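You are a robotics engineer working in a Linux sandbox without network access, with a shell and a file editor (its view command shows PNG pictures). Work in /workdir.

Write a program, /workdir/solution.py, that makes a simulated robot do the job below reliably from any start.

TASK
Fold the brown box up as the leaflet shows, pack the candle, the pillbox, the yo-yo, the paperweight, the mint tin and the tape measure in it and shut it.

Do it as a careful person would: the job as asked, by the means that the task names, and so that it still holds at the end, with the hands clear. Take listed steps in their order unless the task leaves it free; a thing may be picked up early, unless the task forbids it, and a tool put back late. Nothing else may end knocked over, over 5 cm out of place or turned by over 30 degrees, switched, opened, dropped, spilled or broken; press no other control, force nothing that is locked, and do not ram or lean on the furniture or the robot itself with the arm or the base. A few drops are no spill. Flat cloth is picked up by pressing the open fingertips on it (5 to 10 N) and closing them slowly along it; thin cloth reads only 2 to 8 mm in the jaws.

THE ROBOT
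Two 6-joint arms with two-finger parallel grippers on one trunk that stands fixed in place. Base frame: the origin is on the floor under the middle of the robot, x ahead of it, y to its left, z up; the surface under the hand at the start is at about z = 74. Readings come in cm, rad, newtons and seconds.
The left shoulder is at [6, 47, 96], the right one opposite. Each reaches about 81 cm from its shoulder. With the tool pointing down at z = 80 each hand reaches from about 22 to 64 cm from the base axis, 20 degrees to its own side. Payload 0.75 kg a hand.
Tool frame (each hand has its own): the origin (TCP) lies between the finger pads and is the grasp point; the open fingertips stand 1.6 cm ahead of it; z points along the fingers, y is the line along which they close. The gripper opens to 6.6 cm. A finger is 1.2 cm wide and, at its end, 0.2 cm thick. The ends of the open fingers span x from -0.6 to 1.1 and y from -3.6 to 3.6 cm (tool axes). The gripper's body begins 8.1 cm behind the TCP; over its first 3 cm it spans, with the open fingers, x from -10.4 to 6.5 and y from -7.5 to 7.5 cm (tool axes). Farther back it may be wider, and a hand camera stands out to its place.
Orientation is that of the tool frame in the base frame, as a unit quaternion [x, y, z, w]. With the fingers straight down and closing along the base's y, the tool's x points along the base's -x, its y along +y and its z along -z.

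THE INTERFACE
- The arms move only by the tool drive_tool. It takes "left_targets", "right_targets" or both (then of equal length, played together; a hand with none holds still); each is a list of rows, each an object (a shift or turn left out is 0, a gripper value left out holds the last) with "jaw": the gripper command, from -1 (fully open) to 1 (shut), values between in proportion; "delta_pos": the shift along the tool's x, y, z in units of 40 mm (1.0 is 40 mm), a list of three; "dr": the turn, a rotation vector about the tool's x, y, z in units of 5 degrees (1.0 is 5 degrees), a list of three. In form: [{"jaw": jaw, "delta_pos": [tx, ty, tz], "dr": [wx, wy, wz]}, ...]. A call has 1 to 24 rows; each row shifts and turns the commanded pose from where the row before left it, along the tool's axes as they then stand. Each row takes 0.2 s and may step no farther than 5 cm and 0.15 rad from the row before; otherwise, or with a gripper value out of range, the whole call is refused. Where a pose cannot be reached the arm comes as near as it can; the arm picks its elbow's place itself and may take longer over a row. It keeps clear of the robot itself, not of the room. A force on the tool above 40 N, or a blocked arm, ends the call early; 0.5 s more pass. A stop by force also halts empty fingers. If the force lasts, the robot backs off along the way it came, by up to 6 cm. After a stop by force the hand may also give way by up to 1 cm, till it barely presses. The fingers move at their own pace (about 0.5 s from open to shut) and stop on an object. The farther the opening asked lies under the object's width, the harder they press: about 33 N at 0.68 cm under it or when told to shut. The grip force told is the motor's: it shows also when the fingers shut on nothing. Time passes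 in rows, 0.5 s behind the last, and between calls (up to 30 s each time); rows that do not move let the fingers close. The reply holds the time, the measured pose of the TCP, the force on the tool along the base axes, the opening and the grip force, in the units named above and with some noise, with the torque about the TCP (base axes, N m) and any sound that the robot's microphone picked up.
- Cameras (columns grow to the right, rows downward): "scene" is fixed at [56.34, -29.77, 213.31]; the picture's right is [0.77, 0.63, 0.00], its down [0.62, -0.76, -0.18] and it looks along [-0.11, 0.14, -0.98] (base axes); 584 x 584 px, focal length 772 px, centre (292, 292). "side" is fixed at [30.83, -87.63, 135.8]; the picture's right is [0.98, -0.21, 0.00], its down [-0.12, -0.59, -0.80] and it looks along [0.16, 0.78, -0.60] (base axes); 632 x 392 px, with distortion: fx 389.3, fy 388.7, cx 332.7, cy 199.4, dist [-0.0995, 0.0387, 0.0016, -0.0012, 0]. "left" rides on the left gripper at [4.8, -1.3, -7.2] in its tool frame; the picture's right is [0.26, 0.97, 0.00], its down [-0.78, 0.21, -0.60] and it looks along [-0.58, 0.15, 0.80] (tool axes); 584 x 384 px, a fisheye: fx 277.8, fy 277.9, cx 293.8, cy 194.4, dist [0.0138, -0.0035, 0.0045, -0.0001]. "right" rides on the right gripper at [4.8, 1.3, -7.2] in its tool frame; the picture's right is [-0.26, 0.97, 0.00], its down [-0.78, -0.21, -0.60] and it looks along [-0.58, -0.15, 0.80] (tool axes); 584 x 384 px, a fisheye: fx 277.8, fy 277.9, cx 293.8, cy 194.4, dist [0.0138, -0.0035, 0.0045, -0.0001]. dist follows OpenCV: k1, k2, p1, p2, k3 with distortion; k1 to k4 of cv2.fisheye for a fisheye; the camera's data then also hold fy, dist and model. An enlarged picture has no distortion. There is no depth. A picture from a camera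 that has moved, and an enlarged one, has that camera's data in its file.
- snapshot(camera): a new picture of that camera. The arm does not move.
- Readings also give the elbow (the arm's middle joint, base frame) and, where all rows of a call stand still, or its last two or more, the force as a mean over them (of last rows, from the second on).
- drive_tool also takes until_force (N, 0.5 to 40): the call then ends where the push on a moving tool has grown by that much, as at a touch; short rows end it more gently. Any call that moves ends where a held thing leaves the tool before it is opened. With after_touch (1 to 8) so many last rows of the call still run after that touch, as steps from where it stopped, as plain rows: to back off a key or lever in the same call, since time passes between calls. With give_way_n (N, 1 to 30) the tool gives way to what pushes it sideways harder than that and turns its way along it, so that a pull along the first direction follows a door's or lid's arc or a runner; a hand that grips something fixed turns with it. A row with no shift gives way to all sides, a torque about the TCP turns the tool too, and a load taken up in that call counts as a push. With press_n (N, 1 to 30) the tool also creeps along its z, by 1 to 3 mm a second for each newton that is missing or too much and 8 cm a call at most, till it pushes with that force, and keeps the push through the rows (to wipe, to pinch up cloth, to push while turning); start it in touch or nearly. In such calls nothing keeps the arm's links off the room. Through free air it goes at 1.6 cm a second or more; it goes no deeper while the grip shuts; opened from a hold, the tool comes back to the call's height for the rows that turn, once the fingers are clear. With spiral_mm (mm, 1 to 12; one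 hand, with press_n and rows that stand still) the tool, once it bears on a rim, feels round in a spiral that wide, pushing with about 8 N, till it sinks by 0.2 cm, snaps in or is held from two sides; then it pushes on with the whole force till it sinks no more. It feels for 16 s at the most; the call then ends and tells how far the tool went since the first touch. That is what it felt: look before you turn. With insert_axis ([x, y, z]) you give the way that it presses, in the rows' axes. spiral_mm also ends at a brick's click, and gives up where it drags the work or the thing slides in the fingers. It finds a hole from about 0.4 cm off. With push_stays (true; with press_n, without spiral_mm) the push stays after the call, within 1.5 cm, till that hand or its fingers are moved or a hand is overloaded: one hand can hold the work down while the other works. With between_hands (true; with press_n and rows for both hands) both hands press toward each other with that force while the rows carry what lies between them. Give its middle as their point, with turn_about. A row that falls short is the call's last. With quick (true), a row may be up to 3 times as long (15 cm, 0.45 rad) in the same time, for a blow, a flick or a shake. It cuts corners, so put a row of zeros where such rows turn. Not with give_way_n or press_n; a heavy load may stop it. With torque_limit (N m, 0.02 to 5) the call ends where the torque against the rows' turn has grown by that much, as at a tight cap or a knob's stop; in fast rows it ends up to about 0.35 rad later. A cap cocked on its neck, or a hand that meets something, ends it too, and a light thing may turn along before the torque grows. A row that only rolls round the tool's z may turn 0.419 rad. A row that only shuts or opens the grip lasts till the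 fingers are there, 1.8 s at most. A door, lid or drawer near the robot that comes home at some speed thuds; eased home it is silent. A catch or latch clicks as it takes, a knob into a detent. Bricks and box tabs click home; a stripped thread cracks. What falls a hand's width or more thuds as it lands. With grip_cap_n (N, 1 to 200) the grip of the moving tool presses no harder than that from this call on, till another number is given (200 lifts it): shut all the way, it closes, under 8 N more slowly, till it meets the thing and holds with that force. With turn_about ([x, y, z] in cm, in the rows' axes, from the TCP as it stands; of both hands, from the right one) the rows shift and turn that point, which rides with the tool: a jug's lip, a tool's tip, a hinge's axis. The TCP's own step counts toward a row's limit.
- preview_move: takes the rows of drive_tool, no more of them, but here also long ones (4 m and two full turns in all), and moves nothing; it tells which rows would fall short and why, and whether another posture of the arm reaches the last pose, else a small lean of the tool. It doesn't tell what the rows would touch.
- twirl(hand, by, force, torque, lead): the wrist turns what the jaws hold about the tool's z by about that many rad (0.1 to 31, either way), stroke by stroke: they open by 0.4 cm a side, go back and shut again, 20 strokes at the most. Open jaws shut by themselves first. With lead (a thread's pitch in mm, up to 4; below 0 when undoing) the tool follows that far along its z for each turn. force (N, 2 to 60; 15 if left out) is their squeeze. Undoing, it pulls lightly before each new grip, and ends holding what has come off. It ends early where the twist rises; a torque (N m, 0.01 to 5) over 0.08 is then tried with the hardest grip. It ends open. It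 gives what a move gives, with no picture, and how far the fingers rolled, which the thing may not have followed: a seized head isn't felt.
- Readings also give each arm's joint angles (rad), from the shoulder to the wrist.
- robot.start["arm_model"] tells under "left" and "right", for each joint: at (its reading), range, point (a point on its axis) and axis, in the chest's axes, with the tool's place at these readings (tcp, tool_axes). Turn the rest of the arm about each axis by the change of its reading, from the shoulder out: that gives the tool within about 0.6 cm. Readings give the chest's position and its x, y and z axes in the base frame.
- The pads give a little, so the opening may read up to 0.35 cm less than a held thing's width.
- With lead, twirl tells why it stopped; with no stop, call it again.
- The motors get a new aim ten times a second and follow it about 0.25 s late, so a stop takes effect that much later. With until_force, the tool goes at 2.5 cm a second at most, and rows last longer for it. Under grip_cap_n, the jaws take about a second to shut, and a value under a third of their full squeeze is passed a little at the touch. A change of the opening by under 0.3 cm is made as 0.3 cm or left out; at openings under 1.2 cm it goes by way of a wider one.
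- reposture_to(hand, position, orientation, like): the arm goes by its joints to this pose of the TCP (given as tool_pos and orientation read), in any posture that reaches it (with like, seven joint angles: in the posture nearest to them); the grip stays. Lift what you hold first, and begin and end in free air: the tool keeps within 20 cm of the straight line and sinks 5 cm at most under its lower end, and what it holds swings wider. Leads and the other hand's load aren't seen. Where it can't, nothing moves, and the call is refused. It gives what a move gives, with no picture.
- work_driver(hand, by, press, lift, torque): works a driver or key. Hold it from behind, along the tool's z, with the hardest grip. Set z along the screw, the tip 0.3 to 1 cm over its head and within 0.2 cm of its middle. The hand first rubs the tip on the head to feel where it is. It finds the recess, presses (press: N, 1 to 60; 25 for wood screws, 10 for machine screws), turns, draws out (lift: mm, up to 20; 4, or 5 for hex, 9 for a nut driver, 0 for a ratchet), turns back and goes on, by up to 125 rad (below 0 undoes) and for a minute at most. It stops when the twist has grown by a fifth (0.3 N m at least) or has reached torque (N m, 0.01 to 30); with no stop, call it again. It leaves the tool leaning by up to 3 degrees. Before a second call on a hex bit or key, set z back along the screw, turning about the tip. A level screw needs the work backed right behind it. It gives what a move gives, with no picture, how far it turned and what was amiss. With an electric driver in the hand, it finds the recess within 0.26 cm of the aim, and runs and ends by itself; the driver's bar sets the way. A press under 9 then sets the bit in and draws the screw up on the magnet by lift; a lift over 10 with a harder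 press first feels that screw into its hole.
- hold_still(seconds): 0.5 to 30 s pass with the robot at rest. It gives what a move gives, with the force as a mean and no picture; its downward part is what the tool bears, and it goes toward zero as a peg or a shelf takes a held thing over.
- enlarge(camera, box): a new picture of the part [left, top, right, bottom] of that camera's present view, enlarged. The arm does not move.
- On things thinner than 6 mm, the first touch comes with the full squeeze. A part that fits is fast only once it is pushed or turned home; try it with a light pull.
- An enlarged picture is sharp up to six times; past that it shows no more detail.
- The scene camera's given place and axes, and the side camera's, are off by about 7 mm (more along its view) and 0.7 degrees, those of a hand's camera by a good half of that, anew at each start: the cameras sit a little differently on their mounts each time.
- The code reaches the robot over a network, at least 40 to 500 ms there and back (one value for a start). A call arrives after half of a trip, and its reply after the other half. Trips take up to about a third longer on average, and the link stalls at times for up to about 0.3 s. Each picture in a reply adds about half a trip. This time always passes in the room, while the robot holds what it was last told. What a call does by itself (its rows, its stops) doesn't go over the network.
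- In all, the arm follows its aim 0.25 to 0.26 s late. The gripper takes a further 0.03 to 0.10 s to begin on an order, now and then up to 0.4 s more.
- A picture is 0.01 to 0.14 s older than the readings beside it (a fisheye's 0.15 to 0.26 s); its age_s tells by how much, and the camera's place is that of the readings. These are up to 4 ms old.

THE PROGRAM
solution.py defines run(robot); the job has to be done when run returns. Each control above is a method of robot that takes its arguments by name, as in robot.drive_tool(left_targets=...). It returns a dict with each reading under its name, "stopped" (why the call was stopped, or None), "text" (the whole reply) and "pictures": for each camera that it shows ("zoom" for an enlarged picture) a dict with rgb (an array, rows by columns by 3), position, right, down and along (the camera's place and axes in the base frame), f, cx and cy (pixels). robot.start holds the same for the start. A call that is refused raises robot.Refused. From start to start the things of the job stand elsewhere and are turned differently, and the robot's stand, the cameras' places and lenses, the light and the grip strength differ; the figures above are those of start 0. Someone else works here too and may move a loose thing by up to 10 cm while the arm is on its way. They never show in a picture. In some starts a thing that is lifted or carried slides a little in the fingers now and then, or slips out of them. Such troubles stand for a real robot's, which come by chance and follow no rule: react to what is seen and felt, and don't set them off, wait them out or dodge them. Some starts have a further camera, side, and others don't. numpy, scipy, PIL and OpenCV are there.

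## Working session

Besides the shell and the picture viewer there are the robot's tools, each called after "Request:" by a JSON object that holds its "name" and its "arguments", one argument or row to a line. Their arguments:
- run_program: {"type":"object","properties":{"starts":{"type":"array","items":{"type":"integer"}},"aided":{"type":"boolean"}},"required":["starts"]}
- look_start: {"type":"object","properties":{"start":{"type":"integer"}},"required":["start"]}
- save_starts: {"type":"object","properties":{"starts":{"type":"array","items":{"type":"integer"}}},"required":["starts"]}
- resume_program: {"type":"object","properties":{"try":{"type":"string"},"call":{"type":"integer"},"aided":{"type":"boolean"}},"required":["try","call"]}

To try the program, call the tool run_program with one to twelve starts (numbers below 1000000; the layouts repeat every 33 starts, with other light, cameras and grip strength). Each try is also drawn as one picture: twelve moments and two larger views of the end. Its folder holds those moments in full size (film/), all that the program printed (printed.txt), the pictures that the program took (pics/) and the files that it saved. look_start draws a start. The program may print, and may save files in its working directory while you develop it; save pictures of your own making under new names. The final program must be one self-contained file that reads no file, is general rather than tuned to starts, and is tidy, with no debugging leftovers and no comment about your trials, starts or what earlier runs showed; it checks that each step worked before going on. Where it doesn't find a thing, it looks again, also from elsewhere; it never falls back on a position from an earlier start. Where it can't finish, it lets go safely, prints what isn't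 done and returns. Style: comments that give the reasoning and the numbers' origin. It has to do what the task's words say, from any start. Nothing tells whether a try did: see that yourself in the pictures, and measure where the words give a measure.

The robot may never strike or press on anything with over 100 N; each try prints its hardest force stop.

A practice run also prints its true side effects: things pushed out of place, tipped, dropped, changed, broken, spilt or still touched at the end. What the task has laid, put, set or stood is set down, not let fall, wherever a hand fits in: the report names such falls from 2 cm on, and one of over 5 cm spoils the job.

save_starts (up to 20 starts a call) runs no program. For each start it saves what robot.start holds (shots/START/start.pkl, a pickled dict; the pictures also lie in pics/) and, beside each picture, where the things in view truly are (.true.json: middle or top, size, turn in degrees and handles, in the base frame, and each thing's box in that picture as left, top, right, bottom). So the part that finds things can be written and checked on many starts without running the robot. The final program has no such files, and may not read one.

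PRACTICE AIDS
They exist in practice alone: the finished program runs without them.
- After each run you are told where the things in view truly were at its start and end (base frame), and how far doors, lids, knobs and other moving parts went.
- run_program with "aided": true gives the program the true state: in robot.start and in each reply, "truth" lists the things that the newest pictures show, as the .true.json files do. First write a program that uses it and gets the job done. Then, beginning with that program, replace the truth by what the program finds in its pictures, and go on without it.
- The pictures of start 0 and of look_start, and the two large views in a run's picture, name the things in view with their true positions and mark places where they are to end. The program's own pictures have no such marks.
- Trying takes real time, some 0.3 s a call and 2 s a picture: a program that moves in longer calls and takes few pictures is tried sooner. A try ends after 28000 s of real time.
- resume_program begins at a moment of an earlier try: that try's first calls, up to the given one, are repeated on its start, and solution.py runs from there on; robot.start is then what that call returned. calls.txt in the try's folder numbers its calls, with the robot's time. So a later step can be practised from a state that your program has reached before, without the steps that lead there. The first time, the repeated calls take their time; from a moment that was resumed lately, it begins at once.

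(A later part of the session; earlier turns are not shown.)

```bash
cd /workdir; ls; wc -l s/*.py w/dev.py; cat w/build.sh; cat w/out.sh; ls -d runs/* 2>/dev/null | tail -5; df -h . | tail -1
```

```text
pics
runs
s
shots
solution.py
start0
trace.txt
w
   212 s/a_geo.py
   234 s/b_arms.py
   186 s/c_box.py
   118 s/d_cam.py
   201 s/e_fit.py
   179 s/f_room.py
   642 s/g_steps.py
   347 s/h_pack.py
   246 s/i_job.py
   129 w/dev.py
  2494 total
#!/bin/bash
# build.sh [TRUST] [RESUME] [UNTIL]
cd /workdir; cat s/*.py w/dev.py > solution.py
printf 'VERBOSE=%s\nRESUME="%s"\nUNTIL="%s"\nFROM="%s"\n' "${1:-1}" "$2" "$3" "$4" >> solution.py
python3 -c "exec(open('/workdir/solution.py').read())"; rm -f out.txt
#!/bin/bash
# out.sh DIR: condensed log
cd /workdir; for d in "$@"; do d=$(ls -d runs/$d* | tail -1); echo "== $d $(tail -1 $d/calls.txt | cut -c1-30)"; cat $d/out.txt | sed 's/err \[[^]]*\] //; s/^  look \([0-9]*\) t[0-9]* \[[^]]*\] -*[0-9]*/ @\1/; s/^STEP \([0-9]*\) \(.*\)/\n\1 \2:/; s/heard: //; s/  */ /g' | grep -v -e "^ things" -e "^ seen" -e "^ @[0-9]* *$" | cut -c1-${W:-170} | tr '\n' ';' | sed 's/;;/\n/g'; echo; done
runs/065_start0
runs/066_start0
runs/067_start0
runs/068_start0
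runs/069_start0
/dev/vda        252G  2.7G   79G   4% /
```

```bash
cd /workdir; cat w/dev.py; cat s/i_job.py
```

```text
# =============================================================== DEV
import pickle, builtins, traceback, time, os
np.set_printoptions(precision=2, suppress=True, linewidth=200)
_log = open('out.txt', 'w')
def print(*a): builtins.print(*a, file=_log, flush=True)
def tname(h): return 'brown box ' + h.replace('far', 'left').replace('near', 'right').replace('wing', 'lid wing').replace('tuck', 'lid flap')
def short(h): return {'front wall': 'F', 'wall top': 'T', 'inner wall': 'I', 'back wall': 'B', 'lid': 'L', 'tuck': 'K'}.get(h) or ''.join(w[0] for w in h.split())
_call = Rig.call
def call(self, control, **k):
    r = _call(self, control, **k); self.n = getattr(self, 'n', 0) + 1
    if 'truth' in r:
        self.newest = {x['name'] for x in r['truth']}; self.truth = {**getattr(self, 'truth', {}), **{x['name']: x for x in r['truth']}}
    if control == 'drive_tool' and r.get('stopped'): print('   STOP', self.n, r['stopped'][11:70]); builtins.print('STOP', r['stopped'], file=_trace)
    if 'out of reach' in r['text']: print('   ', self.n, [l[:200] for l in r['text'].split('\n') if 'out of reach' in l])
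    for l in re.findall(r'heard:.*', r['text']): print('   ', self.n, l[:80])
    return r
Rig.call = call
_trace = open('trace.txt', 'w'); JOB = []
_send = Arm.send
def send(self, rows, quick):
    goal = self.goal
    try: return _send(self, rows, quick)
    finally:
        b = JOB[0].box; builtins.print(self.rig.n, f'{self.rig.reply["time_s"]:.0f}', self.hand[0], len(rows), 'Q' * quick, b.local(goal.tips), 'e', (self.pose().tips - goal.tips) @ b.R, 'F', vec(*self.read('ft_force')).round(), f'p{np.linalg.norm(self.push):.0f} w{self.opening:.1f}/{self.read("width")} f{self.read("finger_force")}',
            'way', self.way.round().astype(int), 't', self.trim.round(1), file=_trace, flush=True)
Arm.send = send
_pic = Rig.picture
def picture(self, camera, part=None):
    c = _pic(self, camera, part); c.raw = dict(next(iter(self.reply['pictures'].values()))); c.name = camera; return c
Rig.picture = picture
def keep(c): return dict(raw=c.raw, p=c.p, R=c.R, bodies=c.bodies, name=c.name)
def plain(b): return (b.origin, b.yaw, dict(b.angles))
ARM = ('zero', 'mount', 'way', 'trim', 'aimed', 'push', 'opening', 'cap', 'cap_sent', 'in_step')
class Dev(Job):
    def __init__(self, robot):
        JOB.append(self); self.k = 0; self.tb = None; self.data = None
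        if not RESUME:
            super().__init__(robot); self.whole.raw = robot.start['pictures']['scene']; self.whole.name = 'scene'; self.rig.n = 0
            self.rig.truth = {x['name']: x for x in robot.start.get('truth', [])}; return
        s = pickle.load(open('/workdir/runs/' + RESUME, 'rb')); robot.start['pictures'] = {'scene': s['whole']['raw']}
        super().__init__(robot); cam = lambda d: Camera(d['raw'], d['bodies']).placed(d['p'], d['R'])
        self.whole = cam(s['whole']); self.whole.raw = s['whole']['raw']; self.whole.name = 'scene'
        self.box, self.blank = Box(*s['box']), Box(*s['blank']); self.tb = s['tb']; self.saved = s['overviews']
        self.overviews = [cam(d) for d in s['overviews']]; self.map_room()
        names = [k.name for k in self.steps]; self.steps = self.steps[[k[:7] if s['step'][:7] == 'packing' or FROM else k for k in names].index(FROM[:7] or (s['step'][:7] if s['step'][:7] == 'packing' else s['step'])):]
        self.rig.n, self.rig.truth, self.rig.clicks = s['n'], s['truth'], s['clicks']
        for h, a in self.arms.items():
            a.__dict__.update(s[h][0]); a.sent, a.goal = Pose(*s[h][1]), Pose(*s[h][2])
    def mark(self, step):
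        s = dict(whole=keep(self.whole), box=plain(self.box), blank=plain(self.blank), tb=self.tb, step=step.name, n=self.rig.n, truth=self.rig.truth, clicks=self.rig.clicks,
                 overviews=self.saved if RESUME else [keep(c) for c in self.overviews])
        for h, a in self.arms.items(): s[h] = ({k: getattr(a, k) for k in ARM}, tuple(a.sent), tuple(a.goal))
        pickle.dump(s, open(f'state_{self.rig.n}.pkl', 'wb'))
    def true_box(self):
        T = self.rig.truth; t = T['brown box']; b = Box((*t['centre'][:2], TABLE), t['yaw'] % 360 - 180, {h: T.get(tname(h), {}).get('now', 0) for h in HINGES})
        if tname('lid') in T:
            p = b.local(vec(*T[tname('lid')]['pivot'])); a = np.degrees(np.arctan2(p[2] - .15, -8.65 - p[1])); b.angles['back wall'] = a if a > 4 else 0
        return b
    def store(self, kind, c, **more):
        self.k += 1
        pickle.dump(dict(kind=kind, cam=keep(c), box=plain(self.box), truth=self.rig.truth, newest=getattr(self.rig, 'newest', None), n=self.rig.n, tb=self.tb, **more), open(f'd{self.k:03d}_{kind}.pkl', 'wb'))
    def scene(self, points=None):
        self.last = super().scene(points); return self.last
    def hand_view(self, arm):
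        r = super().hand_view(arm); self.slant = r[0]; return r
    def look(self, hinges=()):
        before = plain(self.box)
        try: super().look(hinges)
        finally: self.store('look', self.last, before=before, hinges=hinges, slant=keep(self.slant))
        A = self.box.angles; t = self.true_box() if self.rig.truth else None
        fr = lambda h: t and tname('lid' if h == 'back wall' else h) in self.rig.newest
        off = lambda h: fr(h) and abs(t.angles[h] - A[h]) > 3
        print(f'  look {self.rig.n} t{self.rig.reply["time_s"]:.0f}', self.box.origin[:2].round(1), round(self.box.yaw), *(['err', np.r_[self.box.origin[:2] - t.origin[:2], self.box.yaw - t.yaw].round(1)] if t and VERBOSE else []),
              ' '.join(f'{short(h)}{A[h]:.0f}' + (f'/{t.angles[h]:.0f}' if fr(h) else '') for h in HINGES if h in hinges or abs(A[h] - before[2][h]) > 3 or off(h)))
    def box_has_moved(self):
        b = self.box; m = super().box_has_moved()
        if m: print('   glance', self.rig.n, (self.box.origin - b.origin)[:2], self.box.yaw - b.yaw); self.store('glance', self.last)
        return m
    def find_things(self):
        self.mark(self.step); F = super().find_things(); self.store('things', self.last); T = self.rig.truth
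        print('  things', ' '.join(f'{k.name[:4]}' + ('?' if k.name not in F else (str(self.box.local(F[k.name].foot)[:2].round(1)) if self.box.holds(F[k.name].foot) or VERBOSE > 1 else '') + (f' e{e:.1f}' if (e := np.linalg.norm(F[k.name].foot[:2] - T[k.name]['centre'][:2]) if k.name in T else 0) > .6 else '')) for k in KINDS))
        return F
    def note(self, text):
        if not self.rig.truth: return
        c = self.rig.picture('scene', self.whole.frame_round(self.box.point(vec(0, 3, 5) + np.array([[-12, -10, 0], [12, 10, 0], [-12, 10, 0], [12, -10, 0]])))); t = self.true_box()
        print('    ', text, ' '.join(f'{short(h)}{t.angles[h]:.0f}' for h in HINGES if tname(h) in self.rig.newest or h == 'back wall'), self.box.local(t.origin)[:2].round(1), 'tilt', self.rig.truth['brown box'].get('tilt'),
              'err', (self.right.pose().p - self.right.goal.p).round(1), self.box.local(self.left.pose().tips).round(1))
    def calibrate(self, arm):
        super().calibrate(arm); print('cal', arm.hand, len(self.sightings), np.degrees(arm.zero), arm.mount[:3], 't', self.rig.reply['time_s'])
    def prepare(self):
        if not RESUME: super().prepare()
        self.begun = True
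    def way(self, need):
        w = super().way(need); e = place_of(self.room, self.box).ease(need.hand, need.ways[w])[0]
        if e < .4 or w != next(iter(need.ways)): print('   way', need.hand[0], w, round(e, 1))
        return w
    def work_through(self, step, later):
        self.mark(step); print('STEP', self.rig.n, step.name)
        if UNTIL and step.name.startswith(UNTIL): raise SystemExit
        self.snags = 0; self.step = step
        if RESUME and FROM == 'packing+' and isinstance(step, Pack): step.set_in = {k.name for k in KINDS}
        super().work_through(step, later)
    def attempt(self, work, hinges=()):
        def w():
            try: work()
            except Snag:
                self.snags = getattr(self, 'snags', 0) + 1
                if self.snags > (6 if isinstance(getattr(self, 'step', 0), Pack) else 2) and VERBOSE: print(traceback.format_exc()[-500:]); raise SystemExit
                raise
        super().attempt(w, hinges)
_carry = Carry.run
def carry_run(self, job, place): print('  carry to', place.origin[:2], place.yaw); _carry(self, job, place)
Carry.run = carry_run
_take = Pack.take
def take(self, job, thing, move):
    R = move.pick.R; print('  move', job.rig.n, thing.kind.name, move.hand, thing.foot[:2].round(1), '->', move.put.tips[:2].round(1), 'pitch', round(np.degrees(np.arccos(min(-R[2, 2], 1)))), 'packs' * move.packs)
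    try: m = _take(self, job, thing, move)
    finally: job.store('hand', job.slant, thing=(thing.kind.name, thing.foot, thing.heading))
    print('     seen', (m.pick.p - move.pick.p)[:2], 'w', job.arms[move.hand].read('width')); return m
Pack.take = take
def run(robot):
    try: Dev(robot).run()
    except SystemExit: pass
    except Exception: print(traceback.format_exc()[-900:])
def front_note(job, text, save=False):
    c = job.rig.picture('scene', job.whole.frame_round(job.box.point(np.array([[-10, 7, 2], [10, 10, 5.]])), 2)); T = job.rig.truth
    print('    ', text, ' '.join(f'{short(h)}{T[tname(h)]["now"]:.0f}' for h in HINGES if tname(h) in job.rig.newest), 'w', job.left.read('width'), job.left.read('finger_force'), 'tips', job.box.local(job.left.pose().tips), 'box', job.box.local(vec(*T['brown box']['centre'])))


# ------------------------------------------------------------------------------------------------- the job

# Calibration views in the blank's frame: fingertips (x, y, z), turn about the vertical, lean toward -y and +x.
VIEWS = {"right": [(-5, 0, 17, 0, 0, 0), (-3, -5, 11, -69, 0, 0), (3, 5, 10, -34, 23, 11), (1, -3, 10, 69, 17, -17),
                   (5, 7, 11, 126, -6, 23), (-5, 7, 9, 57, -17, 11), (-5, -10, 9, 11, 11, -23), (7, -5, 9, 137, 23, 0)],
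         "left": [(-3, 21, 17, 0, 0, -11), (-1, 17, 11, -57, 11, -17), (1, 11, 11, -34, 23, -29),
                  (-3, 19, 10, -126, 17, -6), (-1, 9, 11, -92, 6, -34), (-7, 15, 10, 34, -6, -23),
                  (3, 19, 10, 69, 23, -17), (5, 17, 10, -137, 29, -17)]}


def view_poses(hand):
    return [hand_at(vec(x, y, z), -UP, Y, WIDE).turned(spin(np.radians([b, -a, 0])) @ turn(UP, heading), vec(x, y, z))
            for x, y, z, heading, a, b in VIEWS[hand]]


def parking_places(hand, target):
    """Poses close to the shoulder and high over the table, from which the hand's camera looks at the target."""
    places = [shoulder(hand) + turn(UP, SIDE[hand] * heading) @ vec(out, 0, -4)
              for heading in range(-45, 76, 15) for out in (27, 33)]
    toward = [unit((target - tips) * (1, 1, 0)) for tips in places]
    return [hand_at(tips, way * sin(32) - UP * cos(32), np.cross(UP, way), WIDE) for tips, way in zip(places, toward)]


class Job:
    def __init__(self, robot):
        self.rig = Rig(robot)
        self.right, self.left = self.rig.arms
        self.arms = {arm.hand: arm for arm in self.rig.arms}
        self.whole = Camera(robot.start["pictures"]["scene"], self.rig.bodies())    # kept at its true pose
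        self.given_R = self.whole.R
        self.box = Box((42, -15, TABLE), 0)
        self.room, self.overviews, self.sightings = None, [], []
        self.steps = [Fold("far side", 78, 66, 155), Fold("near side", 78, 66, 155),
                      Ear("near", "front"), Ear("near", "back"), Ear("far", "back"), Ear("far", "front"),
                      Fold("wall top", 16, 12, 58), RaiseFront(), RollFront(),
                      Fold("far wing", 85, 78, 172), Fold("near wing", 85, 78, 172), Fold("tuck", 63, 55, 128),
                      BackEars(), RaiseBack(), Pack(), Shut()]

    def note(self, text):
        pass

    # ---- seeing

    def scene(self, points=None):
        """A scene picture at the camera's true pose: all of it, or enlarged round the points."""
        camera = self.rig.picture("scene", None if points is None else self.whole.frame_round(points))
        return camera.placed(self.whole.p, self.whole.R @ self.given_R.T @ camera.R)

    def hand_view(self, arm):
        camera = self.rig.picture(arm.hand)
        given = Pose(camera.p, camera.R)
        return camera.placed(*true_camera(arm.hand, arm.joints(), given, arm.zero, arm.mount)[:2]), given

    def surround(self, spare):
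        edges = self.box.edges()[::8]
        return np.concatenate([edges + spare * k for k in (X, -X, Y, -Y)])

    def clear_view(self, points, watching=None):
        """Take the hands up and out of the scene camera's view of these points; one may be wanted to watch."""
        for arm in self.rig.arms:
            in_the_way = hidden_by(arm.body(), self.whole.p, points).any() or arm.pose().tips[2] < TABLE + 8
            if not (in_the_way or arm is watching):
                continue

            def cost(pose):
                q = arm.solve(pose)
                room = (self.room.ease if self.room else ease)(arm.hand, pose.p, pose.R)
                return (30 * hidden_by(body_of(arm.hand, q), self.whole.p, points).mean() + 5 * (room < 0)
                        + abs(q - arm.joints())[:3].sum() / 4 + np.linalg.norm(pose.p - self.box.origin) / 40)

            place = min(parking_places(arm.hand, points.mean(0)), key=cost)
            if np.linalg.norm(place.p - arm.goal.p) > 1:
                arm.unload()
                arm.cap = 200
                arm.travel(place, self.headroom())

    def headroom(self):
        return max(self.box.edges()[:, 2].max() - TABLE + 4, 9)

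    def look(self, hinges=()):
        """Find the box and the angles of its creases anew; `hinges` may have changed a lot."""
        for attempt in range(4):
            self.clear_view(self.surround(1 + 5 * attempt), self.right)
            if attempt:
                self.box = find_box(self.scene(), self.box, np.arange(-45, 46, 3))[0]
            fit = read_box(self.scene(self.surround(4)), self.hand_view(self.right)[0], self.box, hinges)
            if fit.share > 0.6 and fit.camera.shows(fit.camera.project(fit.box.edges())).mean() > 0.9:
                self.box = fit.box
                return
        raise Unfinished("the box is not to be seen")

    def box_has_moved(self):
        """Check, past the arms, whether somebody has moved the box while they were on their way."""
        fit = place_box(self.scene(self.surround(10)), self.box)
        moved = fit.share > 0.5 and np.linalg.norm(fit.box.edges() - self.box.edges(), axis=1).mean() > 0.6
        if moved:
            self.box = fit.box
        return moved

    def glance(self):
        if self.box_has_moved():
            raise Snag("the box has moved")

    def support(self, point):
        """Height of the surface that a thing stands on there."""
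        if self.box.holds(point):
            return TABLE + CARD
        return TABLE + BOARD_TOP * (self.room.grid.look_up(self.room.off_board, point) < 0)

    def find_things(self):
        """The things by name. Those that the first picture misses are sought farther, and from the hands."""
        floor = self.box.point(np.array([(x, y, 0) for x in (-10, 10) for y in (-9, 9)]))
        places = np.r_[floor[:, :2], self.room.grid.xy[self.room.off_board < 0]]
        things, looks = {}, [(5, None), (16, None), (16, self.left), (16, self.right)]
        for spare, arm in looks:
            low, high = places.min(0) - spare, places.max(0) + spare
            region = Grid(low + 4, high - 2, 3).points(TABLE + 2).reshape(-1, 3)
            self.clear_view(region, arm)
            view = TopView(self.hand_view(arm)[0] if arm else self.scene(region), low, high, TABLE + 2.6)
            points = view.grid.points(TABLE + THING_TOP + 1)
            allowed = (self.room.clearance(points) > 1) & (self.room.support(points) > 0)
            for thing in things.values():
                allowed &= np.linalg.norm((points - thing.foot)[..., :2], axis=-1) > 3.2
            things.update(view.find([kind for kind in KINDS if kind.name not in things], allowed, self.support))
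            if len(things) == len(KINDS):
                break
        return things

    def survey(self):
        """Find the blank, and from its outline the true pose of the scene camera."""
        for attempt in range(4):
            self.overviews.append(self.scene() if attempt else self.whole)
            self.box, score = find_box(self.overviews[-1], self.box, np.arange(-180, 180, 3))
            self.clear_view(self.surround(3) if score > 1 else Grid((25, -55), (60, 25), 5).points(TABLE).reshape(-1, 3))
            self.overviews.append(self.scene())
            self.box = find_box(self.overviews[-1], self.box, np.arange(-180, 180, 3))[0]
            camera = self.scene(self.surround(4))
            fit = fit_edges(camera, self.box, (16, 10, 6, 4, 3, 2, 2), box_play=(2, 3), camera_play=(1.0, 0.7))
            if fit.share > 0.7:
                self.box = fit.box
                self.whole = self.whole.placed(fit.camera.p, fit.camera.R @ camera.R.T @ self.whole.R)
                self.blank = self.box
                self.map_room()
                return
        raise Unfinished("the blank is not to be seen")

    def map_room(self):
        self.room = Room([camera.placed(self.whole.p, self.whole.R) for camera in self.overviews], self.blank)

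    def calibrate(self, arm):
        """Look at the blank from many sides to learn where the hand truly is."""
        views = view_poses(arm.hand)
        for k in range(2 * len(views)):
            seen = sum(sighting.hand == arm.hand for sighting in self.sightings)
            if k >= len(views) and seen >= 6:
                break
            pose = eased(arm.hand, self.world(views[k % len(views)].shifted(3 * UP * (k // len(views)))), spare=1)
            if self.room.ease(arm.hand, pose.p, pose.R) < 0:
                continue
            arm.travel(pose)
            arm.settle(0.1, 1)
            camera, given = self.hand_view(arm)
            if self.box_has_moved():
                self.look()
                continue
            fit = fit_edges(camera, self.box, (40, 30, 20, 14, 9, 6, 4, 3, 3), camera_play=(1, 4))
            if fit.count >= 40 and fit.share > 0.75:
                self.sightings.append(sighting_of(arm.hand, arm.joints(), given, fit))
                self.put_right(calibrate(self.rig.arms, self.sightings, self.box.origin))
        if sum(sighting.hand == arm.hand for sighting in self.sightings) < 4:
            raise Unfinished(f"the {arm.hand} hand's camera does not find the blank")

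    def put_right(self, change):
        self.sightings = [seen._replace(found=change(seen.found)) for seen in self.sightings]
        self.whole = self.whole.placed(*change(Pose(self.whole.p, self.whole.R))[:2])
        self.box, self.blank = (box.put(change(Pose(box.origin, box.R))) for box in (self.box, self.blank))

    # ---- working

    def world(self, pose):
        return self.box.world(pose)

    def way(self, need):
        return best_way(self.room, self.box, need)

    def hover(self, arm, pose, rise=7.0, glance=True):
        """Bring a hand over a pose of the box frame."""
        arm.unload()
        arm.cap = 200
        arm.travel(eased(arm.hand, self.world(pose).shifted(rise * UP), spare=-0.25), self.headroom())
        if glance:
            self.glance()

    def attempt(self, work, hinges=()):
        try:
            work()
        except Snag as snag:
            print(f"Stopped ({snag}); looking again.")
            for arm in self.rig.arms:
                arm.back_off()
        self.look(hinges)

    def make_room(self, needs, later):
        for _ in range(3):
            carry = Carry(self.box)
            place = better_place(self.room, self.box, needs, later, carry.need)
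            if place is None:
                return
            self.attempt(lambda: carry.run(self, place))

    def work_through(self, step, later):
        for _ in range(step.tries):
            if step.done(self):
                return
            self.make_room(step.needs(self.box), [need for other in later for need in other.needs(self.box)])
            self.attempt(lambda: step.run(self), step.hinges)
        if not (step.done(self) or step.will_do(self)):
            raise Unfinished(f"{step.name} does not take")

    def prepare(self):
        self.survey()
        self.calibrate(self.right)
        self.look()
        first = [need for step in self.steps[:2] for need in step.needs(self.box)]
        # The left hand is calibrated about where it will work, over the blank's front.
        self.make_room(first + [Need("left", {0: [hand_at(vec(-2, 14, 3), -UP, Y)]})], first)
        self.calibrate(self.left)
        self.map_room()
        self.look()

    def run(self):
        try:
            self.prepare()
            while self.steps:
                self.work_through(self.steps[0], self.steps[1:3])
                self.steps.pop(0)
        except (Unfinished, Snag, self.rig.robot.Refused) as trouble:
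            print(f"Giving up: {trouble}. Not done: {', '.join(step.name for step in self.steps)}.")
            for arm in self.rig.arms:
                arm.back_off()


def run(robot):
    Job(robot).run()
```

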